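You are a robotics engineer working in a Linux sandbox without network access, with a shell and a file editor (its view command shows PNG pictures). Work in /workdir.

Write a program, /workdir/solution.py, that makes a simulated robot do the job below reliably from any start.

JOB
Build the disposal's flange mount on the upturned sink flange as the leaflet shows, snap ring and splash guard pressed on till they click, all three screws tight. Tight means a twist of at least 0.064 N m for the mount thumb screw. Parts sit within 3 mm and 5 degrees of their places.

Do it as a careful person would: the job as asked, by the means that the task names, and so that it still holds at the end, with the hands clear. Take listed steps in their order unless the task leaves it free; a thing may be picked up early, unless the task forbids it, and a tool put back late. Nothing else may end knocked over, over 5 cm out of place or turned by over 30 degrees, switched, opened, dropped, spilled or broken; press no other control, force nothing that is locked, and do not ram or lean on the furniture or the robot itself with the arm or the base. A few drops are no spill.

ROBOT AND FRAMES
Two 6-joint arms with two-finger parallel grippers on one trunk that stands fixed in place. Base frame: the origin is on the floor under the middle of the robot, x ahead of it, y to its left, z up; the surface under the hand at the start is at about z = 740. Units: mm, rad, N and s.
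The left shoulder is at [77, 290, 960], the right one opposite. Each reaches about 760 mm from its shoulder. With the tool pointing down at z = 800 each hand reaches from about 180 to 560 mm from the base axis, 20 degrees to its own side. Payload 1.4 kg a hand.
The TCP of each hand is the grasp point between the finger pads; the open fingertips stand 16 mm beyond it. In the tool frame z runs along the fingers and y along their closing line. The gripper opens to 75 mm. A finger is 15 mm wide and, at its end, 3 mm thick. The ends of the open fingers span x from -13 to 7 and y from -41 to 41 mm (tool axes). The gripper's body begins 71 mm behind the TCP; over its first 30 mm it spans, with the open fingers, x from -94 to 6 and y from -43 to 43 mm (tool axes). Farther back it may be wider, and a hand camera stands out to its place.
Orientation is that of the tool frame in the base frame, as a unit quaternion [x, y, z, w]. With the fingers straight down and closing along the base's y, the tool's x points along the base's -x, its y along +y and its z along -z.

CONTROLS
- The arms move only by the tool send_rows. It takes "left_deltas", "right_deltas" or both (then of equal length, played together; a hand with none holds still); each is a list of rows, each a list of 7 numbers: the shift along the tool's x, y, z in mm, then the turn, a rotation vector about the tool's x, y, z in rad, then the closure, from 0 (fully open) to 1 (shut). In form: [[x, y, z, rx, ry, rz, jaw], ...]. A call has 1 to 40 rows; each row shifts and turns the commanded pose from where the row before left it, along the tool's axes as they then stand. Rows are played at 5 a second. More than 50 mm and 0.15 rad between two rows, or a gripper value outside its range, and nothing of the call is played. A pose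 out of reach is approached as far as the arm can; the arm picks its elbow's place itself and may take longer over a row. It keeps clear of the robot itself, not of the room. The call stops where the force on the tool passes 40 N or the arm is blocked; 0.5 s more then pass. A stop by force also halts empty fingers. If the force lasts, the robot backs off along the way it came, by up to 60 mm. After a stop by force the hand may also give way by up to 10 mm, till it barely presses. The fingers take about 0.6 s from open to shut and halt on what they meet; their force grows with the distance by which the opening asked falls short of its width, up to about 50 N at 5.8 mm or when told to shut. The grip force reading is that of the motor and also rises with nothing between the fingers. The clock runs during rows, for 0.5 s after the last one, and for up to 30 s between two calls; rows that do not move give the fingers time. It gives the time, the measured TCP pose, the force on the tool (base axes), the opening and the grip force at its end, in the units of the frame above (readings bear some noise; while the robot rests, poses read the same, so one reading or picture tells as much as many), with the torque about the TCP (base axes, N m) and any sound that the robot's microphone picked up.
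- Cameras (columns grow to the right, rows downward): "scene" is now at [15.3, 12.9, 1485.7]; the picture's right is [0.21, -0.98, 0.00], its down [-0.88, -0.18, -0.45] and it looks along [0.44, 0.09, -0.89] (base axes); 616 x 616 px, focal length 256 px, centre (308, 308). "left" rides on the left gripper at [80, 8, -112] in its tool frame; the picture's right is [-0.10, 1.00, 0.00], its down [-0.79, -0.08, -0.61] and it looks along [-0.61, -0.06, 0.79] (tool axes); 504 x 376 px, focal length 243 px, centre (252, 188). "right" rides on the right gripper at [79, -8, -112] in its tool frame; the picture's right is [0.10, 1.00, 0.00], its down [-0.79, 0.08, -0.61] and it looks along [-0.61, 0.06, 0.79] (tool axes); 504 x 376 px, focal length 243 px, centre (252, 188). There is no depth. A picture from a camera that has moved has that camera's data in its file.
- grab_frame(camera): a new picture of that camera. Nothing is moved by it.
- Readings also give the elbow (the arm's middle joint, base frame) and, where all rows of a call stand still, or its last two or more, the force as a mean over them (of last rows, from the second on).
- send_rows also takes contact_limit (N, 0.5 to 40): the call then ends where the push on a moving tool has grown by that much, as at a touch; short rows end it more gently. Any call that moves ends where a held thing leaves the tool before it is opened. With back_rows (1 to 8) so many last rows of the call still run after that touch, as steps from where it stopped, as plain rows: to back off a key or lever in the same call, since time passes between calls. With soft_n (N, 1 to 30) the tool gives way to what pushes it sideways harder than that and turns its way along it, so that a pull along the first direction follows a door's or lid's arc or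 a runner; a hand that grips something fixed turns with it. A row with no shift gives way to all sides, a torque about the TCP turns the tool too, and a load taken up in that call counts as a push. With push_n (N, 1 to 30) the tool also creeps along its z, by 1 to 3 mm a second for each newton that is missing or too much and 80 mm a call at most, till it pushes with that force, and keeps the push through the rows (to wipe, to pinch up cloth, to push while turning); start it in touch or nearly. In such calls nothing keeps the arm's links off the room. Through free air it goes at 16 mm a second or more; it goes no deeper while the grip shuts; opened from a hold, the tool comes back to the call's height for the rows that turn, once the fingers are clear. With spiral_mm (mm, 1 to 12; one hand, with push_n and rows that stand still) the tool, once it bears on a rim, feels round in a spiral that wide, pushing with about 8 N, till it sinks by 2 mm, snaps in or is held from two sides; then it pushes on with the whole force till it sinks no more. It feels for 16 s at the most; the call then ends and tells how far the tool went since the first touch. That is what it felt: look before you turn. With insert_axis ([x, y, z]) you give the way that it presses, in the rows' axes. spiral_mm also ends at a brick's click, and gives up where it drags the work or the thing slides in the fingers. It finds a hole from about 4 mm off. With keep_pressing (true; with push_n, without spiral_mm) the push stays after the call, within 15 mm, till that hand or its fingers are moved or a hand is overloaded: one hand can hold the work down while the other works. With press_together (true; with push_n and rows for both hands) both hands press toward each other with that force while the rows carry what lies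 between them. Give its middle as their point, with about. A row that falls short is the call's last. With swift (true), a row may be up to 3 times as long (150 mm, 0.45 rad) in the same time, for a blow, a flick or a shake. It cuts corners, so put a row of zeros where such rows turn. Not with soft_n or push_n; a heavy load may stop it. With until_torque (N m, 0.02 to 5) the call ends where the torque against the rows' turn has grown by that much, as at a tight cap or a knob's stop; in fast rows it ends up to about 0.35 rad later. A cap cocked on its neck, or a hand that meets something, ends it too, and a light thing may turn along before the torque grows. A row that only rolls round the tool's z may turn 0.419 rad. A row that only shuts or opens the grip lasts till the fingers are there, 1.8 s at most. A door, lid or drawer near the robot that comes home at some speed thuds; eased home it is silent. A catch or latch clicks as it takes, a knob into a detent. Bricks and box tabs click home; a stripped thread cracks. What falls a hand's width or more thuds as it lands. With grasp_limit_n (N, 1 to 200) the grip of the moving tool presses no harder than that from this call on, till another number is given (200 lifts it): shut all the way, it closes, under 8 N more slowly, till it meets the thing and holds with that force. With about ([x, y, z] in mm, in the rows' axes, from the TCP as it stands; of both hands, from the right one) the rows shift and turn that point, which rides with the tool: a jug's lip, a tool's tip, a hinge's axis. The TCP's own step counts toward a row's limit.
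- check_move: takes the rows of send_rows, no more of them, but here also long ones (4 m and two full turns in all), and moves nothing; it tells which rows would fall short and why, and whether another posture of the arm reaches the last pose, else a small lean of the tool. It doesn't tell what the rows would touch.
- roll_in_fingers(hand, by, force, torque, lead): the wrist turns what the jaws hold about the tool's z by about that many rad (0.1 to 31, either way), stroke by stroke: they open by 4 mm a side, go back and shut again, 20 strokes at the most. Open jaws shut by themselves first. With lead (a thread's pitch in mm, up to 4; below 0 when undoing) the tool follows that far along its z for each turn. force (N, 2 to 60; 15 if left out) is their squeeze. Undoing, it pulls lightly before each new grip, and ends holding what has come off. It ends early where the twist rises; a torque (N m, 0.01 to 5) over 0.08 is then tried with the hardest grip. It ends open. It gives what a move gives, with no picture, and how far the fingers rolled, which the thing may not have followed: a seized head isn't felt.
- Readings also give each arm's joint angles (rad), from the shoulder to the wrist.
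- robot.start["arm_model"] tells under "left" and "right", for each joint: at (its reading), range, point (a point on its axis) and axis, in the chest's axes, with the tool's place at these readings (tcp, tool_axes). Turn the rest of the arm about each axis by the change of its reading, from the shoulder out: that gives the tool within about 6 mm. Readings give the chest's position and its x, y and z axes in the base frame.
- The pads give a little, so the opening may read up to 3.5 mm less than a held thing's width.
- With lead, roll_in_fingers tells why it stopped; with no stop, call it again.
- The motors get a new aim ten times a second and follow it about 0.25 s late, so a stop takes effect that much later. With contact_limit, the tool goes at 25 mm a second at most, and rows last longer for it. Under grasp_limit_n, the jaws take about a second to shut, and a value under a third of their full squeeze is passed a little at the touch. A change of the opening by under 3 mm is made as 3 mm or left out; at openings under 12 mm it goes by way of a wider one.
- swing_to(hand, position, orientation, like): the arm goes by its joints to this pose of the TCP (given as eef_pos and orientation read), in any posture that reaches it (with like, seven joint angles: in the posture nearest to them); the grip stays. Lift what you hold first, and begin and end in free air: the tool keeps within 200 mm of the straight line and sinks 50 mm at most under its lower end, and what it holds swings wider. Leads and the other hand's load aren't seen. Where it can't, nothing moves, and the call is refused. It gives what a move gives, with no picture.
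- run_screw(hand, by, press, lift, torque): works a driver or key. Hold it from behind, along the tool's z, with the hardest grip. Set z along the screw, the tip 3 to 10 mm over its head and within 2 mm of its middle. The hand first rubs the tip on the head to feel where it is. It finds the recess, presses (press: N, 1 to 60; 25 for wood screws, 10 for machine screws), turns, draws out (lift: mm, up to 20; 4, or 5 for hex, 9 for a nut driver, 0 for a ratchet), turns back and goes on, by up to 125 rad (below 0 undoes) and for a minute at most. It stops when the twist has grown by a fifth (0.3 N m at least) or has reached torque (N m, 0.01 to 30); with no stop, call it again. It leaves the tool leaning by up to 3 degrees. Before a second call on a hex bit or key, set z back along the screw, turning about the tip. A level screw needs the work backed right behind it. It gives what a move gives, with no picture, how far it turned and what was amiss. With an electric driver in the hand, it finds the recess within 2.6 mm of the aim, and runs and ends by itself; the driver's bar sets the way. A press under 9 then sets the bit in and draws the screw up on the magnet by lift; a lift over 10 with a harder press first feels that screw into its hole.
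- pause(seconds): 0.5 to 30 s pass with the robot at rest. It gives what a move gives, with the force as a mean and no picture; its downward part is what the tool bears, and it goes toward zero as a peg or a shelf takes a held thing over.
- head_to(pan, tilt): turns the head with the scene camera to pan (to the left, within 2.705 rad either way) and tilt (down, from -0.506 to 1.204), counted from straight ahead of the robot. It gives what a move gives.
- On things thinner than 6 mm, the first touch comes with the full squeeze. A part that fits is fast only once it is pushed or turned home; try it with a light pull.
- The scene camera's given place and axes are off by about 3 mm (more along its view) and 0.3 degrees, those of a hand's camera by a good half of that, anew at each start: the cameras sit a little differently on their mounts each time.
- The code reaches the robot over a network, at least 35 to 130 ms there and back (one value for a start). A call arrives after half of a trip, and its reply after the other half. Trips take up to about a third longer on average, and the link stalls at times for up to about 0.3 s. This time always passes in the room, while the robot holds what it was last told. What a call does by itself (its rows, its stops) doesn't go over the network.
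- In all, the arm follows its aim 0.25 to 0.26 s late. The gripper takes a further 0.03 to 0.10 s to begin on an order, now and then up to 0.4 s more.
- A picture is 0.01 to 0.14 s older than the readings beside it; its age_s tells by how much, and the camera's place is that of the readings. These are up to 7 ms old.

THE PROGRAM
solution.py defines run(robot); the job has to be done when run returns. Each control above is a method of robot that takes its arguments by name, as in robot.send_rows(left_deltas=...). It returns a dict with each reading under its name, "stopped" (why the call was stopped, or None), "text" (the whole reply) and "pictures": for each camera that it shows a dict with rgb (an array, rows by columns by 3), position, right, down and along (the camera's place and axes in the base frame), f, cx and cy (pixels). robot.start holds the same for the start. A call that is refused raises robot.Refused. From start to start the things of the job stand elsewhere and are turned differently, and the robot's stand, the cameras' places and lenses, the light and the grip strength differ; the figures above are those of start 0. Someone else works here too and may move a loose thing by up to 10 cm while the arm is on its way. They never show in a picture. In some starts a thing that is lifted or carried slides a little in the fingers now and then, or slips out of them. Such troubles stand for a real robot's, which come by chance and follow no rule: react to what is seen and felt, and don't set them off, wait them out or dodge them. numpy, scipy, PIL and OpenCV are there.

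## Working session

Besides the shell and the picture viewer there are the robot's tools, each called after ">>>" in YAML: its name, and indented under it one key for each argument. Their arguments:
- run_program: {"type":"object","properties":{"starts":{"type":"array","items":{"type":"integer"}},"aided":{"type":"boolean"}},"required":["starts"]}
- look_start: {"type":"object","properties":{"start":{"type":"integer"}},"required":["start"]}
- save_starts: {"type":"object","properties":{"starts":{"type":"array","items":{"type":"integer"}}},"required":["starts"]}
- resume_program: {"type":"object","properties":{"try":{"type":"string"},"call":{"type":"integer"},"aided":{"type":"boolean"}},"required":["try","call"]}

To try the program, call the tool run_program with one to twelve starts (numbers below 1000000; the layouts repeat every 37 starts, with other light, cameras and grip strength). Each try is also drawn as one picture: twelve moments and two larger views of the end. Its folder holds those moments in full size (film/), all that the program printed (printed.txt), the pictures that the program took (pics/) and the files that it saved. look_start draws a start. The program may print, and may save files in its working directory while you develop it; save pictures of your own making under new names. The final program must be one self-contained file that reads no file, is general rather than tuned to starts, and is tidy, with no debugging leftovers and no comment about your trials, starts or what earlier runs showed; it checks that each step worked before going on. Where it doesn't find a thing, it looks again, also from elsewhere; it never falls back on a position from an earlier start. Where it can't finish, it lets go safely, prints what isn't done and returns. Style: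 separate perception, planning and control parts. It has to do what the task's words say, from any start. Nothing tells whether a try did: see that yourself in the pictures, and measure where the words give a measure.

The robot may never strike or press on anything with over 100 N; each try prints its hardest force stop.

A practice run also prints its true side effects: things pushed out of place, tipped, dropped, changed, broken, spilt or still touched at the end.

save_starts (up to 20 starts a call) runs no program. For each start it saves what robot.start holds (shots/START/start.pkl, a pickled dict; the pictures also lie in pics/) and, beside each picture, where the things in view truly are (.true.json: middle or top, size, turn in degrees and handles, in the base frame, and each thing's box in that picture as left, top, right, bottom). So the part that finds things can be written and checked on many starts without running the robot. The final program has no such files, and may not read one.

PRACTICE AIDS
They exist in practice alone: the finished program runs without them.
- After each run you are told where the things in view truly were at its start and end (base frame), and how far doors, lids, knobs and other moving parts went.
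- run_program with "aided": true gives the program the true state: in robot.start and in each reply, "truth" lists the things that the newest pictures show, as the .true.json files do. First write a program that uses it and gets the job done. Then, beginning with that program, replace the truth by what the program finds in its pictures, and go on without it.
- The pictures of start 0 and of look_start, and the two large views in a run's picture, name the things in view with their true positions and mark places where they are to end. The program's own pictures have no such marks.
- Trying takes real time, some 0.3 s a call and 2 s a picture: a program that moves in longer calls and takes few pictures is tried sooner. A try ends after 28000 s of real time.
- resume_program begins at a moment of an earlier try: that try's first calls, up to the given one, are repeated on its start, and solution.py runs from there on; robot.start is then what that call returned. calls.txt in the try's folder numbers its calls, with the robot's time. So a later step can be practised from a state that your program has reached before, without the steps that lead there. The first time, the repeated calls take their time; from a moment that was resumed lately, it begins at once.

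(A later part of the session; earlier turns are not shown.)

```bash
cd /workdir && cat src/m_job.py
```

```text
# ======================================================================
# Control: looking round and moving parts
# ======================================================================

class Load:
    """A part in a hand, with its pose in the tool frame when gripped and now.

    Its home is where it can be laid down; it is bound for the neck or a lug, with a yaw.
    """

    def __init__(self, hand, part, pinch, home, lug):
        self.hand, self.part, self.pinch, self.home, self.lug, self.yaw = hand, part, pinch, home, lug, 0.0
        self.gripped, self.held, self.in_sight, self.left_at = None, None, True, None

    @property
    def frame(self):
        return self.hand.tool @ self.held

    @property
    def outline(self):
        return apply(self.held, self.part.shape.rows[::4, :3])

    @property
    def carrying_height(self):
        return TABLE + 112 + self.hand.tool[2, 3] - self.frame[2, 3]

    def tool_for(self, frame):
        return frame @ inverse(self.held)

    def is_lower(self, by):
        """Takes in that it is lower than it looked, and so farther along the camera's line of sight."""
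        ray = self.frame[:3, 3] - self.hand.calibration.camera(self.hand.tool)[:3, 3]
        self.gripped = self.held = inverse(self.hand.tool) @ shift(*ray * by / -ray[2]) @ self.frame


class Worker:
    """The two hands, of which one works at a time, and what they have seen.

    The stray is the last load, from when it leaves the fingers till it has been seen again.
    """

    SIDES = (0, 20), (70, 20), (-70, 20), (35, 30), (-35, 30), (0, 35), (100, 10), (-100, 10), (0, 0)

    def __init__(self, robot):
        self.hands = Hand(robot, "left"), Hand(robot, "right")
        self.bench, self.working = Bench(PARTS), self.hands[1]
        self.stray, self.setbacks = None, 0

    @property
    def load(self):
        return self.hands[0].load or self.hands[1].load

    def load_shapes(self):
        return [(self.load.part.shape, self.load.frame)] if self.load else []

    def nearest_hands(self, frame):
        return sorted(self.hands, key=lambda hand: hand.arm.distance(frame[:3, 3]))

    def make_room_for(self, hand):
        if hand is not self.working:
            self.working.park()
            self.working = hand
            hand.renew_aim()

    def look_at(self, hand, point, yaw, lean, distance):
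        """A view of a point with an empty hand, or None if the arm cannot take the pose."""
        target = hand.arm.within_reach(viewpoint(point, yaw, lean, distance))
        if target is None:
            return None
        self.make_room_for(hand)
        if hand.closure < 1:
            hand.lift_to(TABLE + 135)
            hand.grip(0)
        try:
            hand.travel(target, TABLE + 135)
        except OutOfReach:
            return None
        return hand.look()

    def find_flange(self, hand):
        """Looks for the board where it was last seen, and then all over the table in front of the robot."""
        places = [shift(x, y, TABLE) for y in (0, 150, -150) for x in (420, 540, 320)]
        if self.bench.board is not None:
            places = [self.bench.board] + [pose(self.bench.board, place[:3, 3]) for place in places]
        for place in places:
            point = place[:3, 3]
            view = self.look_at(hand, point, hand.arm.heading(point) / 2, 10 * DEG, 390)
            if view and self.bench.see_board(view, near=None if place is self.bench.board else place):
                return
        raise Trouble("the sink flange was not found")

    def check_board(self, hand, close=False):
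        """A view from where the hand is, in which the board has been found where it was."""
        before, view = self.bench.board, self.see_load() if hand.load else hand.look()
        seen = (self.bench.track_board if close else self.bench.see_board)(view, self.load_shapes())
        if not seen or norm(self.bench.board[:2, 3] - before[:2, 3]) > 20:
            raise Trouble("the sink flange is no longer where it was")
        return view

    def fit_fingers(self, hand):
        """Learns where the hand's camera sits from its picture of the open fingers."""
        for x in (0, 0, 100, 200):
            view = hand.look()
            view.blocked[:] = False
            fit = fit_shape(view, finger_shape(hand.opening), hand.tool, [2, 2, 2, 0.002, 0.002, 0.002],
                            (6, 4, 2.5, 1.5, 1, 1))
            LOG('   fingers %.2f' % fit.support, offset(inverse(hand.tool) @ fit.frame, np.eye(4)))  # dev
            if fit.support > 0.6:
                hand.calibration.mount = inverse(fit.frame) @ view.camera
                return
            hand.travel(pose(DOWN, (300 + x, hand.sign * 330, 920)))

    def calibrate(self, hand):
        """Learns the arm's errors from views of the board; gives the signs of where its label is."""
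        hand.calibration.forget()
        self.find_flange(hand)
        signs = np.zeros(4)
        for yaw, lean in ((0, 30), (55, 0), (-45, 5), (-90, 30), (-115, 5), (-20, 15), (-70, 15)):
            view = self.look_at(hand, apply(self.bench.board, (0, 0, 20)), hand.sign * yaw * DEG, lean * DEG, 300)
            fit = view and self.bench.see_board(view)
            if fit:
                hand.calibration.learn(hand.joints, hand.way, fit)
                self.bench.board = hand.calibration.board
                signs += label_signs(fit)
                LOG('   cal', yaw, lean, 'misfit %.1f' % hand.calibration.misfit, fmt(self.bench.board), label_signs(fit))  # dev
            if hand.calibration.misfit > 80:
                raise Trouble("the sink flange did not keep still")
            if len(hand.calibration.sightings) == 5:
                return signs
        raise Trouble("the sink flange was seen from too few sides")

    def survey(self, hand, parts, yaw=0.0, y=270):
        """Scans one hand's side of the table for loose parts."""
        for x, lean in ((310, 5), (450, 10), (590, 20)):
            point = np.array([x, hand.sign * y, TABLE])
            view = self.look_at(hand, point, yaw, lean * DEG, 380)
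            if view:
                self.bench.scan(view, point, parts)

    def views_round(self, point):
        """Views of a point from side after side, beginning elsewhere after each setback."""
        hand = self.nearest_hands(shift(*point))[0]
        for yaw, lean in np.roll(self.SIDES, -2 * self.setbacks, axis=0) * DEG:
            view = self.look_at(hand, point, hand.arm.heading(point) + yaw, lean, 250)
            if view:
                yield view

    def inspect(self, part, point, find):
        """Looks at a loose part till its pose is clear; None if it is not there.

        Find gives the part's fit in a view, near a point, or None.
        """
        point, profile, hits, misses = np.array(point), np.zeros(360), 0, 0
        for view in self.views_round(point):
            fit = find(view, part, point)
            if not fit:
                misses += 1
                if misses >= (4 if hits else 2):
                    break
                continue
            hits, moved = hits + 1, fit.frame[:3, 3] - point
            centred = norm(moved[:2]) < 25 and abs(moved[2]) < 12
            point += moved
            profile *= centred
            found = fit.frame
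            if part.shape.folds:
                found = read_turn(fit, profile, self.bench.stack(), 0.25 if hits < 5 else 0.15)
            if found is not None and centred:
                return found
        return None

    def locate(self, part, count=1):
        """The pose of a loose part; of several alike, the one nearest the robot."""
        bench = self.bench
        for yaw, y in ((0, 270), (0.7, 130), (-0.7, 400), (None, None)):
            while bench.sightings[part]:
                likeliest = sorted(bench.sightings[part], key=lambda sighting: -sighting[0])[:count]
                frame = min((place for _, place in likeliest), key=lambda place: place[0, 3])
                found = self.inspect(part, frame[:3, 3], bench.find_near)
                bench.forget(part, frame)
                if found is not None:
                    bench.note(part, found, 2.0)
                    return found
            if self.stray:
                found = self.inspect(part, self.stray.left_at, bench.find_fallen)
                if found is not None:
                    return found
            for hand in self.hands if y else ():
                self.survey(hand, [part], yaw * hand.sign, y)
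        raise Trouble(f"the {part.name} was not found")

    def feeder(self, part):
        """The hand on whose side a loose part lies."""
        sightings = self.bench.sightings[part]
        return self.nearest_hands(max(sightings, key=lambda sighting: sighting[0])[1] if sightings else self.locate(part))[0]

    def pick(self, load, frame, grasp):
        """Pinches a loose part and lifts it."""
        hand, part, pinch = load.hand, load.part, load.pinch

        def seen():
            place = self.bench.refit(hand.look(), part, frame)
            if place is None:
                raise Trouble(f"the {part.name} is no longer where it was")
            return place

        self.make_room_for(hand)
        hand.grip(pinch.opening)
        hand.travel(shift(0, 0, 60) @ frame @ grasp, TABLE + 135)
        frame = seen()
        hand.move(shift(0, 0, 25) @ frame @ grasp)
        frame = seen()
        for _ in range(3):
            hand.settle(frame @ grasp, 1.0, run_up=22, tries=3)
            frame = seen()
            miss = apply(inverse(frame @ grasp) @ hand.tool, TIP) - TIP
            LOG('   before grip miss', miss)  # dev
            if np.all(np.abs(miss) < [1.6, 2.0, 1.6]):
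                break
        load.gripped = load.held = inverse(hand.tool) @ frame
        hand.grip(0)
        LOG('   gripped', hand.opening)  # dev
        if not pinch.holds(hand.opening):
            raise Trouble(f"the {part.name} is not between the fingers")
        hand.load, self.stray = load, None
        hand.rise(25, stride=5)
        hand.rise(25)
        self.see_load()
        self.bench.forget(part, frame)

    def see_load(self):
        """Looks how the load sits in the fingers now; gives the view."""
        load = self.load
        if not load.pinch.holds(load.hand.opening):
            raise Trouble(f"the {load.part.name} slipped out of the fingers")
        view = load.hand.look()
        fit, slid = fit_held(view, load.part.shape, load.hand.tool, load.held, load.gripped, self.bench.stack())
        held = inverse(load.hand.tool) @ fit.frame
        LOG('      held', load.part.name, 'open', load.hand.opening, 'sup %.2f' % fit.support, 'slid', offset(held, load.gripped) * [1, 1, 1, 57, 57, 57], TRUE(load.part.name, True))  # dev
        SHOW(view, 'held', [(load.part.shape, fit.frame)])  # dev
        load.in_sight = fit.support > 0.3
        if fit.support > 0.45:
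            load.held, load.gripped = held, held if slid else load.gripped
        return view

    def goal(self, height, aside=(0, 0)):
        """The pose that the load is bound for, at a height."""
        return self.bench.foot(self.load.lug) @ turn(z=self.load.yaw) @ shift(*aside, height)

    def see_load_over(self):
        """The load's pose relative to its goal, from one view of both."""
        view = self.check_board(self.load.hand, close=True)
        if self.load.lug is not None:
            self.bench.see_lugs(view, self.load_shapes())
        place = inverse(self.goal(0)) @ self.load.frame
        LOG('   over', fmt(place), 'f', self.load.hand.force)  # dev
        return place

    def lower(self):
        """Centres the load over the neck or a lug, starts it on, and lets go of it as low as the fingers can go.

        Each time that it lands on the rim, the aim is put right by where it landed, and later also varied a little.
        """
        load, hand, part = self.load, self.load.hand, self.load.part
        depth, correction = min(9, part.entry - part.lowest), np.zeros(2)
        play, slant = (3, 3 * DEG) if load.lug is None else (6, 10 * DEG)
        for attempt in range(12):
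            aside = correction + (attempt > 2) * np.array([math.cos(2.4 * attempt), math.sin(2.4 * attempt)])
            for _ in range(4):
                hand.settle(load.tool_for(self.goal(part.entry + 3.5, aside)), 0.6, tries=4, point=load.held[:3, 3])
                place = self.see_load_over()
                if norm(place[:2, 3] - aside) < 1.0 and tilt_of(place) < 2 * DEG:
                    break
            hand.move(load.tool_for(self.goal(part.entry - depth, aside)), stride=3)
            place = self.see_load_over()
            sunk = part.entry - place[2, 3]
            if sunk > depth / 2 and norm(place[:2, 3]) < play and tilt_of(place) < slant:
                break
            correction = np.clip(correction - 0.4 * (place[:2, 3] - aside + correction), -2, 2)
            if load.lug is not None and abs(sunk) < depth / 2 and hand.force[2] > 3:
                load.is_lower(0.7 * (0.3 - sunk))
            hand.rise(12, stride=4)
        else:
            raise Trouble(f"the {part.name} would not go on")
        LOG('   attempts', attempt + 1)  # dev
        if part.lowest < part.entry - depth:
            hand.move(load.tool_for(self.goal(part.lowest)), stride=4)
        self.release()

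    def part_with(self):
        """Notes where the load has left the fingers."""
        self.stray, self.load.left_at = self.load, self.load.frame[:3, 3]
        self.stray.hand.load = None

    def release(self):
        hand = self.load.hand
        self.part_with()
        hand.grip(hand.opening + 13)
        hand.rise(20, stride=6)
        hand.rise(40)

    def put_down(self, frame):
        """Lays the load down in a pose."""
        load, hand = self.load, self.load.hand
        nearby = norm(load.frame[:2, 3] - frame[:2, 3]) < 20
        hand.travel(load.tool_for(shift(0, 0, 30) @ frame), load.carrying_height - 40 * nearby)
        self.see_load()
        hand.settle(load.tool_for(shift(0, 0, 20) @ frame), 1.0, tries=3)
        hand.move(load.tool_for(frame), stride=4)
        self.bench.note(load.part, frame, 2.0)
        self.release()

    def put_back(self):
        self.put_down(self.load.home)

    def recover(self):
        """After trouble: frees any hand that holds no part, and lifts both clear."""
        for hand in self.hands:
            if hand.load and (not hand.load.pinch.holds(hand.opening) or "left the tool" in hand.report):
                self.part_with()
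            if hand.tool[2, 3] < TABLE + 130:
                if hand.closure == 1 and hand.opening > 0.6 and not hand.load:
                    hand.grip(hand.opening + 13)
                hand.rise(25, stride=6)
                hand.lift_to(TABLE + 140)
```

```bash
cd /workdir && cat src/n_steps.py; cat mk.sh; cat dev/devtools.py
```

```text
# ======================================================================
# The job
# ======================================================================

class Job(Worker):
    """The leaflet's steps. Each can be called again after trouble, and goes on from what is done."""

    def __init__(self, robot):
        super().__init__(robot)
        self.label = np.zeros(4)

    def learn_arm(self, hand):
        if hand.closure < 0.1:
            self.fit_fingers(hand)
        self.label += self.calibrate(hand)
        hand.calibration.agree_with(self.hands[0].calibration)
        self.bench.board = hand.calibration.board
        self.survey(hand, PARTS)
        hand.arm.work_over(self.bench.trays)
        LOG('   span', hand.arm.span)  # dev

    def read_label(self):
        """Turns the board's frame so that it lies as in the leaflet."""
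        LOG('label', self.label)  # dev
        self.bench.board = self.bench.board @ turn(z=self.label.argmax() * math.pi / 2)
        LOG('board', fmt(self.bench.board))  # dev

    def bring_board(self):
        """Pulls the board nearer by its neck, if it lies too far away for the arms."""
        bench = self.bench
        pull = plan_drag([hand.arm for hand in self.hands], bench.board, bench.trays)
        LOG('   pull', pull)  # dev
        if not pull.any() or SPLASH_GUARD in bench.mounted:
            return
        tips = 62 if SNAP in bench.mounted else 59
        holds = ((hand, plan_hold(hand.arm, bench.board, pull, tips, bench.stack()[1:]))
                 for hand in self.nearest_hands(bench.board))
        hand, hold = next((option for option in holds if option[1] is not None), (None, None))
        if hand is None:
            return
        self.make_room_for(hand)
        hand.grip(22)
        hand.travel(shift(0, 0, 35) @ bench.board @ hold)
        self.check_board(hand)
        hand.move(bench.board @ hold, stride=8)
        hand.grip(0)
        LOG('   neck', hand.opening)  # dev
        if not 2 < hand.opening < 8:
            raise Trouble("the flange's neck is not between the fingers")
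        start, way = hand.tool, pull / norm(pull)
        for step in range(1, 40):
            force = min(2.0 * step, 12.0) * (way + 0.3 * UP)
            pulled = hand.bear([shift(*way * 5 * max(0, step - 6)) @ start], [force])
            if not pulled or (hand.tool - start)[:3, 3] @ way > norm(pull) - 4:
                break
        LOG('   pulled', (hand.tool - start)[:3, 3])  # dev
        hand.move(hand.tool)
        bench.board = hand.tool @ inverse(start) @ bench.board
        hand.grip(20)
        hand.rise(45, stride=10)
        self.check_board(hand)

    def fetch(self, part, lug):
        """Picks a part up in such a way that it can be put on; for that it may first be turned where it lies."""
        bench = self.bench
        for may_turn in (True, True, False):
            frame = self.locate(part, 1 if lug is None else 3 - len(bench.screws))
            home = frame if part.lies_ready(frame) or not self.stray else self.stray.home
            goals = [(bench.foot(lug) @ level(0, 0, part.lowest, yaw), cost) for yaw, cost in part.yaws()]
            for hand in self.nearest_hands(frame):
                transfer = Transfer(hand.arm, part, bench.around(frame), bench.stack())
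                cost, pinch, grasp, turned = transfer.plan(frame, goals, home if may_turn else None)
                LOG('   plan', hand.side, cost, grasp is not None and fmt(grasp), 'turned', turned is not None and fmt(turned))  # dev
                if grasp is not None:
                    break
            else:
                bench.forget(part, frame)
                raise Trouble(f"the {part.name} lies where it cannot be taken")
            self.pick(Load(hand, part, pinch, home, lug), frame, grasp)
            if turned is None:
                return
            self.put_down(turned)

    def choose_yaw(self):
        """Chooses how the load is to be turned on the board; a part that is badly held is put back."""
        load, foot = self.load, self.bench.foot(self.load.lug)

        def cost(option):
            tool = load.tool_for(foot @ level(0, 0, load.part.lowest, option[0]))
            return option[1] + load.hand.arm.strain(tool, 14 + load.pinch.widths[1], self.bench.stack(), 0.5) \
                + load.hand.arm.strain(shift(0, 0, 40) @ tool)

        load.yaw, misturned = best = min(load.part.yaws(), key=cost)
        LOG('   goal', best[0] / DEG, cost(best))  # dev
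        if cost(best) == math.inf or load.pinch is load.part.spare or (misturned and self.setbacks < 3):
            self.put_back()
            raise Trouble(f"the {load.part.name} cannot be put on as it is held")

    def carry(self):
        """Brings the load over the neck or its lug, following the board if it has been moved."""
        load, bench = self.load, self.bench
        for back in (0, 60, 120, 0, 0):
            self.choose_yaw()
            before = self.goal(load.part.entry + 30)
            tool = load.tool_for(before)
            if back:
                tool = load.hand.arm.within_reach(tool @ shift(-0.1 * back, 0, -1.5 * back))
                if tool is None:
                    continue
            load.hand.travel(tool, load.carrying_height)
            view = self.see_load()
            if not load.in_sight:
                self.put_back()
                raise Trouble(f"the {load.part.name} has slid too far in the fingers")
            others = self.load_shapes()
            seen = bench.see_board(view, others) and (load.lug is None or bench.see_lugs(view, others))
            if seen and not back and norm(self.goal(0)[:2, 3] - before[:2, 3]) < 15:
                return
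        raise Trouble("the sink flange is not in view")

    def has_landed(self):
        """Whether the stray, if it left the fingers over the board, sits in its place."""
        bench, stray = self.bench, self.stray
        if stray and norm(stray.left_at[:2] - bench.board[:2, 3]) < 100:
            for view in itertools.islice(self.views_round(apply(bench.board, (0, 0, 50))), 3):
                if bench.see_board(view) and bench.confirm(view, stray.part, stray.lug, stray.yaw):
                    return True
        return False

    def put_on(self, part):
        """Puts a ring over the neck, the guard into it, or a screw into a free lug of the mounting ring."""
        bench = self.bench
        if self.load or not self.has_landed():
            if not self.load:
                self.bring_board()
                free = [lug for lug in LUG_ANGLES if lug not in bench.screws]
                self.fetch(part, self.offer_lug(self.feeder(part), free) if part is THUMB_SCREW else None)
            load = self.load
            self.carry()
            self.lower()
            if not bench.confirm(self.check_board(load.hand), part, load.lug, load.yaw):
                raise Trouble(f"the {part.name} does not sit in its place")
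        self.stray = None

    def press(self, hand, spot, approach, height, most):
        """Presses down with the fingertips, harder and harder, till something snaps; tells whether it did."""
        bench = self.bench

        def at(z, inward=0.0):
            return bench.board @ shift(0, 0, z) @ spot @ shift(inward, 0, 0)

        hand.travel(at(height + 40, -approach))
        self.check_board(hand)
        for _ in range(3):
            hand.settle(at(height + 19 if approach else height + 6, -approach), 0.7)
            self.check_board(hand, close=True)
            if norm((hand.tool - at(0, -approach))[:2, 3]) < 1.2:
                break
        if approach:
            hand.move(at(height + 7, -approach), at(height + 7, approach), stride=3)
        hand.move(at(height, approach), stride=3)
        self.check_board(hand, True)  # dev
        LOG('   tips', apply(inverse(bench.board) @ hand.tool, (6.6, 0, 16)))  # dev
        for force in range(6, most + 1, 2):
            bearing = hand.bear([at(height, approach)], [-force * UP])
            LOG('      press', force, hand.force, 'lead %.0f' % norm((hand.aim - hand.reading)[:3, 3]))  # dev
            snapped = "heard:" in hand.report
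            if snapped or not bearing:
                break
        if bearing:
            hand.bear([at(height, approach)] * 3, [-share * force * UP for share in (0.6, 0.3, 0)])
        hand.move(at(height + 7, -approach), at(height + 40, -approach), stride=8)
        view = self.check_board(hand)  # dev
        bench.see_mounted(view, SNAP if approach else SPLASH_GUARD)  # dev
        return snapped

    def press_snap_ring(self):
        bench = self.bench
        for hand in self.nearest_hands(bench.board):
            for spot in plan_presses(hand.arm, bench.board, yaw_of(bench.mounted[SNAP]))[:3]:
                self.make_room_for(hand)
                hand.grip(75)
                if self.press(hand, spot, 1.8, 59, 36):
                    bench.mounted[SNAP] = laid(bench.mounted[SNAP], 56)
                    return
        raise Trouble("the snap ring did not click")

    def press_guard(self):
        bench = self.bench
        for hand in self.nearest_hands(bench.board):
            for yaw in (0, 0.8, -0.8):
                yaw += hand.arm.heading(bench.board[:3, 3]) - yaw_of(bench.board)
                spots = [tips_at((0, 0, 0), yaw, lean * DEG) for lean in (0, 10, 20)]
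                spot = min(spots, key=lambda spot: hand.arm.strain(bench.board @ shift(0, 0, 110) @ spot, 69))
                self.make_room_for(hand)
                hand.grip(69)
                if self.press(hand, spot, 0, 89, 36):
                    bench.mounted[SPLASH_GUARD] = laid(bench.mounted[SPLASH_GUARD], 66)
                    return
        raise Trouble("the splash guard did not click")

    def head_of(self, lug):
        """The point on a screw's axis at which the fingertips stand when they grip its head."""
        return apply(self.bench.place_of(THUMB_SCREW, lug), (0, 0, BY_HEAD.tips))

    def see_screw(self, hand, lug, close=True):
        """Notes where a screw stands and how deep it is in its lug."""
        bench, view = self.bench, self.check_board(hand, close)
        bench.see_lugs(view)
        fit = bench.see_mounted(view, THUMB_SCREW, lug)
        if fit.support > 0.5:
            bench.screws[lug] = np.clip((inverse(bench.board) @ fit.frame)[2, 3], SEATED_SCREW, THUMB_SCREW.seat)

    def stroke(self, hand, lug, angles, ring_yaw):
        """Grips a screw's head and turns it clockwise through these angles, or till it stalls; gives how far.

        The mounting ring turns freely, so the stroke also draws it toward the yaw that it should keep.
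        """
        bench, pinch = self.bench, BY_HEAD
        axis = apply(inverse(hand.tool), self.head_of(lug)) * [1, 0, 1]
        hand.grip(0, force=22)
        if not pinch.holds(hand.opening):
            raise Trouble("a thumb screw's head is not between the fingers")
        start, head = hand.tool, apply(hand.tool, axis)
        misturn = np.clip(wrap(bench.ring_yaw - ring_yaw), -6 * DEG, 6 * DEG)
        drift = apply(twist(UP, bench.board[:3, 3], -misturn), head) - head
        drift[2] = -min(angles[-1] / (2 * math.pi), bench.screws[lug] - SEATED_SCREW)
        path = [shift(*drift * angle / angles[-1]) @ twist(UP, head, -angle) @ start for angle in angles]
        opening = hand.opening  # dev
        hand.follow([hand.joints_for(tool) for tool in path], until_torque=0.1)
        stalled, turned = "torque grew" in hand.report, wrap(yaw_of(start @ inverse(hand.tool)) - 2) + 2
        LOG('   stroke h %.1f' % bench.screws[lug], 'axis', axis, 'open', opening, hand.opening, 'turned %.0f' % (turned / DEG), stalled, 'drift', drift, 'end', apply(hand.tool, axis) - head, 'f', hand.force)  # dev
        before, after = (math.atan2(*apply(inverse(bench.board), point)[1::-1])
                         for point in (self.head_of(lug), apply(hand.tool, axis)))
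        bench.ring_yaw += wrap(after - before)
        bench.screws[lug] = max(SEATED_SCREW, bench.screws[lug] - turned / (2 * math.pi))
        hand.grip(pinch.opening)
        return turned, stalled

    def tighten(self, lug):
        """Turns a screw stroke by stroke till it stalls twice running."""
        bench = self.bench
        hand = self.nearest_hands(bench.foot(lug))[0]
        self.offer_lug(hand, [lug])
        lean, yaws = plan_stroke(hand.arm, self.head_of(lug), bench.stack(lug))
        LOG('   strokes', hand.side, lean, len(yaws))  # dev
        if len(yaws) < 6:
            raise Trouble("a thumb screw cannot be reached")

        def at(yaw):
            return over_head(self.head_of(lug), yaw, lean)

        self.make_room_for(hand)
        hand.grip(BY_HEAD.opening)
        hand.travel(shift(0, 0, 30) @ at(yaws[0]), TABLE + 135)
        self.see_screw(hand, lug, close=False)
        hand.settle(at(yaws[0]), 0.8, run_up=18, tries=3)
        fix, stalls, ring_yaw = np.zeros(3), 0, bench.ring_yaw
        for _ in range(round(700 / len(yaws))):
            self.see_screw(hand, lug)
            miss = apply(inverse(at(yaws[0])) @ hand.tool, TIP) - TIP
            LOG('   before stroke miss', miss, 'fix', fix)  # dev
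            if np.any(np.abs(miss) > [2.2, 3.5, 2.2]):
                hand.settle(at(yaws[0]), 1.0, run_up=18, tries=3)
            turned, stalled = self.stroke(hand, lug, yaws[0] - np.array(yaws[1:]), ring_yaw)
            stalls = stalls + 1 if stalled and (not stalls or turned < 0.9) else 0
            if stalls == 2:
                hand.rise(30, stride=10)
                self.see_screw(hand, lug)
                if bench.screws[lug] > SEATED_SCREW + 3.5:
                    raise Trouble("a thumb screw is stuck before its seat")
                bench.screws[lug] = SEATED_SCREW
                return
            back = [yaw for yaw in yaws[::2] if yaws[0] - yaw < turned - 0.05][::-1] or yaws[:1]
            hand.follow([hand.joints_for(shift(*fix) @ at(yaw)) for yaw in back], swift=True)
            fix -= 0.7 * (hand.tool - at(yaws[0]))[:3, 3] * (len(back) > 5)
        raise Trouble("a thumb screw does not get tight")

    def push_ring(self, hand, grasp, goal):
        """Sets the open jaws round a screw's head and leads it on till the mounting ring has this yaw."""
        bench = self.bench

        def at(yaw):
            return bench.board @ turn(z=yaw) @ grasp

        self.make_room_for(hand)
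        hand.grip(CAGE)
        hand.travel(shift(0, 0, 30) @ at(bench.ring_yaw), TABLE + 135)
        bench.see_lugs(self.check_board(hand))
        hand.settle(at(bench.ring_yaw), 1.0, run_up=18, tries=3)
        way, play = np.sign(wrap(goal - bench.ring_yaw)), (CAGE / 2 - 9.7) / LUG_RING
        lead = play + 3 * DEG
        for _ in range(6):
            here = yaw_of(inverse(bench.board) @ hand.tool @ inverse(grasp))
            angle = wrap(goal + way * lead - here)
            hand.move(*(at(here + angle * share) for share in np.linspace(0, 1, 2 + int(abs(angle) / 0.1))[1:]), stride=4)
            fingers = apply(inverse(bench.board) @ hand.tool, TIP)[:2] @ [1, 1j] / (apply(grasp, TIP)[:2] @ [1, 1j])
            bench.ring_yaw = np.angle(fingers) - way * play
            bench.see_lugs(self.check_board(hand, close=True))
            short = way * wrap(goal - bench.ring_yaw)
            LOG('   pushed: short %.1f lead %.1f fingers %.1f' % (short / DEG, lead / DEG, np.angle(fingers) / DEG), hand.force)  # dev
            if short < 1.2 * DEG:
                break
            lead += min(0.8 * short, 8 * DEG)
        hand.move(at(bench.ring_yaw), stride=4)
        hand.rise(30, stride=10)
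        bench.see_lugs(self.check_board(hand))

    def turn_ring(self, angle, tolerance):
        """Turns the mounting ring, which stays free on the neck, by its screws."""
        bench, goal = self.bench, self.bench.ring_yaw + angle
        for _ in range(7):
            angle = wrap(goal - bench.ring_yaw)
            LOG('   ring to go %.1f' % (angle / DEG))  # dev
            if abs(angle) < tolerance:
                return
            plan = plan_push([hand.arm for hand in self.hands], bench.board @ turn(z=bench.ring_yaw), bench.screws, angle)
            if plan is None:
                break
            arm, grasp, angle = plan
            hand = next(hand for hand in self.hands if hand.arm is arm)
            self.push_ring(hand, grasp, bench.ring_yaw + angle)
        raise Trouble("the mounting ring does not turn")

    def offer_lug(self, hand, lugs):
        """Chooses one of these lugs, and turns it toward the hand if it is too far away."""
        bench = self.bench
        lug, angle = plan_lug(hand.arm, bench.board @ turn(z=bench.ring_yaw), lugs, bool(bench.screws))
        LOG('   lug', lug / DEG, 'turn', angle / DEG)  # dev
        self.turn_ring(angle, 9 * DEG)
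        return lug

    def align_lugs(self):
        """Turns the mounting ring to how the leaflet shows it."""
        self.turn_ring(-wrap(self.bench.ring_yaw, 120 * DEG), 2.2 * DEG)

    def steps(self):
        steps = [("look round with the left hand", lambda: self.learn_arm(self.hands[0])),
                 ("look round with the right hand", lambda: self.learn_arm(self.hands[1])),
                 ("find the front of the board", self.read_label)]
        steps += [(f"put on the {part.name}", lambda part=part: self.put_on(part)) for part in PARTS[:4]]
        steps += [("press the snap ring home", self.press_snap_ring)]
        for rank in (1, 2, 3):
            steps += [(f"put in screw {rank}", lambda: self.put_on(THUMB_SCREW)),
                      (f"tighten screw {rank}", lambda: self.tighten(list(self.bench.screws)[-1]))]
        return steps + [("set the mounting ring straight", self.align_lugs),
                        ("put on the splash guard", lambda: self.put_on(SPLASH_GUARD)),
                        ("press the splash guard home", self.press_guard)]

    def regroup(self):
        """After a setback: frees the hands, and looks for the board again or, every other time, puts the load back."""
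        self.recover()
        if self.load and self.setbacks % 2 == 0:
            self.put_back()
        if not self.load and self.bench.board is not None:
            self.find_flange(self.nearest_hands(self.bench.board)[0])

    def attempt(self, step, tries=6):
        self.setbacks = 0
        while True:
            try:
                if self.setbacks:
                    self.regroup()
                return step()
            except Trouble as trouble:
                LOG('TROUBLE', trouble, traceback.extract_tb(trouble.__traceback__)[-2].name)  # dev
                self.setbacks += 1
                if self.setbacks == tries:
                    raise

    def finish(self):
        """Lets go of any load and takes both hands away."""
        for action in (self.recover, lambda: self.load and self.put_back(), *(hand.park for hand in self.hands)):
            try:
                action()
            except Trouble as trouble:
                print("While clearing away:", trouble)


def run(robot):
    robot = Spy(robot)  # dev
    if RESUME: job = RESTORE(robot, RESUME)  # dev
    else:  # dev
        job = Job(robot)  # dev
    # final: job = Job(robot)
    steps = job.steps()
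    for index, (name, step) in enumerate(steps):
        if index < getattr(job, 'index', 0) or index >= STOP: continue  # dev
        job.index = index; CHECKPOINT(job, name)  # dev
        try:
            job.attempt(step)
        except Trouble as trouble:
            print(f"Stopped: {trouble}. Not done:", "; ".join(name for name, _ in steps[index:]))
            break
    job.finish()
    LOG('END t=%.0f' % robot.clock)  # dev
#!/bin/sh
# mk.sh [STOP [RESUME]] : development build
cd /workdir; cat src/[a-y]_*.py dev/devtools.py > solution.py
echo "STOP = ${1:-99}; RESUME = '${2}'" >> solution.py
[ -n "$3" ] && cat "$3" >> solution.py
python3 -m py_compile solution.py && echo built


import pickle, sys, os, io, time, traceback
np.set_printoptions(precision=2, suppress=True, linewidth=250)
_out = open('out.txt', 'w')
SPY = [None]
def LOG(*a): print('%4d' % (SPY[0].n if SPY[0] else 0), *a, file=_out); _out.flush()
ORIGIN = {'upturned sink flange': (0, 0, -37), 'mounting ring': (0, -6.5, -8), 'backup ring': (0, 0, -6),
          'fiber gasket': (-8, 0, -8), 'snap ring': (-1, 0, -7.5), 'splash guard': (0, 0, -10.5), 'mount thumb screw': (0, 0, -25.5)}
def true_frame(t): return level(*t['centre'], t['yaw'] * DEG) @ shift(*ORIGIN[t['name']])
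def fmt(T): return '[%.1f %.1f %.1f | yaw %.1f tilt %.1f,%.1f]' % (*T[:3, 3], yaw_of(T if T[2, 2] > 0 else T @ DOWN) / DEG, *(T[:2, 2] * np.sign(T[2, 2]) / DEG))
def TRUE(name, rel=False):
    ts = SPY[0].truth or []; b = [t for t in ts if t['name'] == 'upturned sink flange']; o = []
    for t in ts:
        if t['name'].endswith(name):
            T = true_frame(t)
            if rel and b:
                T = inverse(true_frame(b[0])) @ T
                if norm(T[:2, 3]) > 120: continue
            o.append('(%.0f %.0f %.0f y%.0f t%d)' % (*T[:3, 3], yaw_of(T) / DEG, t['tilt']))
    return 'TRUE ' + ' '.join(o) if o else ''
class Spy:
    def __init__(s, robot): s.r = robot; s.start = robot.start; s.Refused = robot.Refused; s.n = 0; s.truth = None; s.clock = 0; SPY[0] = s
    def __getattr__(s, k):
        if k.startswith('__'): raise AttributeError(k)
        def call(**kw):
            s.n += 1
            try: d = getattr(s.r, k)(**kw)
            except s.Refused as e: LOG('   REFUSED', k, e); raise
            if k == 'grab_frame': s.truth = d.get('truth'); s.pic = list(d['pictures'].values())[0]
            else:
                s.clock = d.get('clock', s.clock); s.last = d
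                extra = [l for l in d['text'].split('\n') if not l.startswith(('clock', 'left_', 'right_', 'chest', 'head pan', 'left joints allow', 'right joints allow', 'stops so far', 'hardest press of base'))]
                if extra: LOG('   [t=%.0f %s %s]' % (s.clock, k, {a: b for a, b in kw.items() if a in ('until_torque', 'push_n', 'contact_limit')}), extra)
            return d
        return call
def KEEP(hand, view):
    s = SPY[0]; view.n = s.n
    pickle.dump(dict(png=cv2.imencode('.png', s.pic['rgb'])[1], pic={k: v for k, v in s.pic.items() if k != 'rgb'}, camera=view.camera, side=hand.side, opening=hand.opening, tool=hand.tool, joints=hand.joints, way=hand.way, truth=s.truth), open('p%04d.pkl' % s.n, 'wb'))
def SHOW(view, tag, items):
    names = {id(v): k for k, v in globals().items() if isinstance(v, Shape)}
    with open('shown.pkl', 'ab') as f: pickle.dump((view.n, tag, [(names[id(s)], T) for s, T in items]), f)
def _named(): return {k: v for k, v in globals().items() if isinstance(v, (Shape, Part))} | {k + str(i): p for k, v in globals().items() if isinstance(v, Part) for i, p in enumerate([*v.pinches, v.spare]) if p}
def CHECKPOINT(job, name):
    ids = {id(v): k for k, v in _named().items()}; ids[id(SPY[0])] = 'robot'
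    class P(pickle.Pickler):
        def persistent_id(self, o):
            if id(o) in ids: return ids[id(o)]
            if isinstance(o, type) and o.__name__ in globals() and globals()[o.__name__] is o and o.__module__ == __name__: return 'class ' + o.__name__
    with open('ck%04d.pkl' % SPY[0].n, 'wb') as f: P(f).dump((SPY[0].n, job))
    LOG('CHECKPOINT', name, 't=%.0f' % SPY[0].clock)
def RESTORE(robot, path):
    class U(pickle.Unpickler):
        def persistent_load(self, k): return robot if k == 'robot' else (_named() | globals())[k.split()[-1]]
    robot.n, job = U(open(path, 'rb')).load(); job.__dict__.setdefault('stray', None); return job
```

```bash
cd /workdir && awk '$1>=560 && $1<=850' runs/049_start7/out.txt | grep -v "settle\|track\|board sup" | cut -c1-230 | head -170
```

```text
 561       held snap ring open 12.7 sup 0.56 slid [-0.   -0.36 -1.59 -0.84 -2.44  0.44] 
 561    goal 0.0 0.1959852030768232
 566       held snap ring open 12.7 sup 0.52 slid [-0.07 -0.61 -0.98 -0.07 -0.59  0.58] TRUE (-3 -1 106 y1 t1)
 567 DROP snap ring 4 4
 568 TROUBLE dropped for a test put_on
 580       lugs sup 0.62 key 0.77 rival 0.23 n 1 [0.4 0.0 40.0 | yaw 120.5 tilt 0.0,0.0] TRUE (1 -1 40 y121 t0)
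 580       mounted snap ring sup 0.55 share 0.33 [0.3 -1.5 58.8 | yaw 0.0 tilt -1.9,-1.7] TRUE (-6 -3 70 y0 t13)
 580 CHECKPOINT press the snap ring home t=924
 597    tips [-13.9   14.52  60.73]
 598       press 6 [0.7 1.  4.6] lead 18
 599       press 8 [0.4 0.2 7.6] lead 24
 600       press 10 [ 0.2  0.3 10.2] lead 30
 601       press 12 [ 2.2 -0.1 10.9] lead 36
 602       press 14 [ 1.2  0.2 13.6] lead 42
 603       press 16 [ 1.5  1.6 14.2] lead 48
 604       press 18 [ 1.8  0.1 16.2] lead 53
 605       press 20 [ 2.6  0.6 19. ] lead 59
 606       press 22 [ 1.8 -0.1 18.1] lead 64
 607       press 24 [ 2.3  0.  21.2] lead 69
 608       press 26 [ 2.2 -1.7 24.4] lead 74
 609       press 28 [-2.6  2.5 24.8] lead 78
 610       press 30 [-1.3  2.1 27.4] lead 82
 611       press 32 [-1.9  2.2 27. ] lead 85
 612       press 34 [-3.3  3.1 28.1] lead 90
 613       press 36 [-3.1  2.2 31. ] lead 96
 617       mounted snap ring sup 0.27 share 0.29 [-1.7 1.9 57.0 | yaw 0.0 tilt -0.2,-0.0] TRUE (-24 11 64 y12 t33)
 643    tips [16.22 -8.78 60.51]
 644       press 6 [ 1.6 -1.2  5. ] lead 14
 645       press 8 [-0.9 -0.6  4.9] lead 19
 646       press 10 [-0.7 -0.4  9.2] lead 25
 647       press 12 [-0.6  0.3 10.1] lead 30
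 648       press 14 [-0.2 -0.4 11.7] lead 36
 649       press 16 [-2.   0.5 13.6] lead 41
 650       press 18 [ 0.8 -1.8 16.2] lead 47
 651       press 20 [ 1.  -2.  18.4] lead 52
 652       press 22 [ 0.2 -1.1 19.1] lead 58
 653       press 24 [ 0.6 -1.1 21.5] lead 63
 654       press 26 [ 1.3 -2.3 23.2] lead 68
 655       press 28 [ 0.1 -1.  24.8] lead 72
 656       press 30 [-0.2 -0.9 25.7] lead 78
 657       press 32 [-0.2 -0.3 29.2] lead 83
 658       press 34 [ 0.5 -0.8 29.7] lead 87
 659       press 36 [ 0.9  0.1 31.6] lead 90
 663       mounted snap ring sup 0.34 share 0.27 [3.0 -2.2 57.1 | yaw 0.0 tilt 0.1,0.2] TRUE (-24 11 64 y12 t33)
 677    tips [-0.5  17.95 57.57]
 678       press 6 [-2.5  1.2  3.9] lead 12
 679       press 8 [ 0.4 -0.5  7.1] lead 18
 680       press 10 [1.4 0.2 9.1] lead 24
 681       press 12 [-0.1  0.3  9.5] lead 29
 682       press 14 [-1.4  1.2  9.8] lead 35
 683       press 16 [-2.2  0.9 13.8] lead 40
 684       press 18 [-0.8  1.3 13.4] lead 46
 685       press 20 [ 0.6  0.1 17.4] lead 52
 686       press 22 [ 0.1  0.4 20.1] lead 57
 687       press 24 [-0.3  0.7 21.7] lead 63
 688       press 26 [ 1.3  0.4 23.9] lead 68
 689       press 28 [ 0.3  0.9 24.4] lead 73
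 690       press 30 [-0.3  1.7 27.4] lead 78
 691       press 32 [-1.9  2.  27.4] lead 83
 692       press 34 [-2.5  1.2 28. ] lead 86
 693       press 36 [ 0.   0.  30.7] lead 90
 697       mounted snap ring sup 0.26 share 0.28 [0.5 3.2 57.0 | yaw -0.0 tilt 0.2,-0.0] TRUE (-24 11 64 y13 t33)
 713    tips [-13.22 -13.14  62.24]
 714       press 6 [-1.9  0.2  7.4] lead 20
 715       press 8 [-0.8 -0.3  7.7] lead 27
 716       press 10 [-1.7 -1.6  7.2] lead 34
 717       press 12 [-0.7 -0.3  9.2] lead 41
 718       press 14 [-3.  -2.  11.5] lead 48
 719       press 16 [-0.8 -0.8 14.4] lead 56
 720       press 18 [-3.2 -1.1 15.8] lead 63
 721       press 20 [-2.  -0.9 17.6] lead 70
 722       press 22 [-1.8 -0.9 19.6] lead 78
 723       press 24 [-2.3 -0.6 20.8] lead 85
 724       press 26 [-2.5 -1.3 23.7] lead 90
 725       press 28 [-1.6 -0.6 23.7] lead 97
 726       press 30 [-0.6 -0.7 26.4] lead 103
 727       press 32 [-1.  -0.5 27.2] lead 107
 728       press 34 [-1.1 -1.4 28.2] lead 114
 729       press 36 [-0.7  0.5 30.5] lead 121
 733       mounted snap ring sup 0.25 share 0.30 [-2.3 -1.0 57.5 | yaw 0.0 tilt -0.3,-0.2] TRUE (-24 12 64 y13 t33)
 747    tips [17.08 11.42 66.3 ]
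 748       press 6 [-0.5 -0.7  5.5] lead 23
 749       press 8 [-0.5 -1.7  7.4] lead 30
 750       press 10 [ 0.9 -1.5  8.8] lead 37
 751       press 12 [ 0.1 -0.7 11.8] lead 44
 752       press 14 [-1.8 -1.8 13.7] lead 51
 753       press 16 [-1.  -2.  15.3] lead 58
 754       press 18 [-0.1 -1.7 18. ] lead 65
 755       press 20 [-0.3 -2.3 19. ] lead 72
 756       press 22 [-0.2 -2.  21.6] lead 79
 757       press 24 [-2.  -1.7 21.8] lead 86
 758       press 26 [-1.9 -2.3 23.4] lead 92
 759       press 28 [-2.  -2.5 25.2] lead 98
 760       press 30 [-1.3 -1.9 26.3] lead 102
 761       press 32 [-0.4 -1.6 28.1] lead 108
 762       press 34 [-1.9 -2.1 30.2] lead 114
 763    [t=1140 send_rows {}] ['stopped in row 2 (right hand): the arm was blocked (hand on something outside); the commanded pose is now the measured one']
 764       press 36 [-0.4 -0.9  0.8] lead 1
 767       mounted snap ring sup 0.51 share 0.30 [1.0 3.2 58.4 | yaw -0.0 tilt 0.5,0.5] TRUE (2 9 68 y37 t17)
 772       sway [0.4 0.4 0.5]
 786    tips [-20.39   1.62  60.26]
 787       press 6 [-0.4  1.6  8.1] lead 22
 788       press 8 [0.5 2.  8. ] lead 29
 789       press 10 [0. 0. 8.] lead 35
 790       press 12 [-0.1  1.7 11.3] lead 42
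 791       press 14 [-1.9  0.5 12. ] lead 48
 792       press 16 [-1.6  0.5 14.2] lead 55
 793       press 18 [-2.7 -0.4 14.6] lead 61
 794       press 20 [-2.7  0.1 16.8] lead 68
 795       press 22 [-3.  -0.9 18.9] lead 74
 796       press 24 [-1.8  0.1 20. ] lead 81
 797       press 26 [-3.  -0.8 21.4] lead 87
 798       press 28 [-2.5  1.  23. ] lead 92
 799       press 30 [ 0.6  0.7 26.2] lead 97
 800       press 32 [ 0.4  1.5 28.7] lead 104
 801       press 34 [ 1.6  1.6 29.3] lead 107
 802       press 36 [ 2.4  2.9 30.5] lead 112
 806       mounted snap ring sup 0.40 share 0.29 [-2.8 0.4 58.2 | yaw -0.0 tilt 0.3,-0.8] TRUE (-24 12 64 y43 t32)
 806 TROUBLE the snap ring did not click attempt
 830    tips [-13.31  15.97  72.61]
 831       press 6 [ 1.7  1.1 13.2] lead 31
 832       press 8 [ 0.9  0.8 13.2] lead 37
 833       press 10 [ 2.1 -0.1 16.5] lead 43
 834       press 12 [ 1.4  1.  17.6] lead 49
 835       press 14 [ 2.2  0.9 18.6] lead 55
 836       press 16 [ 1.7  0.3 22.3] lead 61
 837       press 18 [ 1.8 -0.8 22.8] lead 66
 838       press 20 [ 2.8  0.2 24.9] lead 71
 839       press 22 [ 3.7 -1.  27.1] lead 77
 840       press 24 [ 2.9  0.4 28.3] lead 82
 841       press 26 [ 2.9  0.6 30. ] lead 85
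 842       press 28 [ 2.   0.4 30. ] lead 90
 843       press 30 [ 1.5 -1.9 32.9] lead 96
 844       press 32 [ 3.7 -1.7 35.6] lead 102
 845       press 34 [ 2.5  0.2 36.7] lead 108
 846    [t=1236 send_rows {}] ['stopped in row 2 (left hand): the arm was blocked (hand on something outside); the commanded pose is now the measured one']
 847       press 36 [-0.9  0.9  0.2] lead 1
 849       sway [ 0.7 -0.6  0.8]
```

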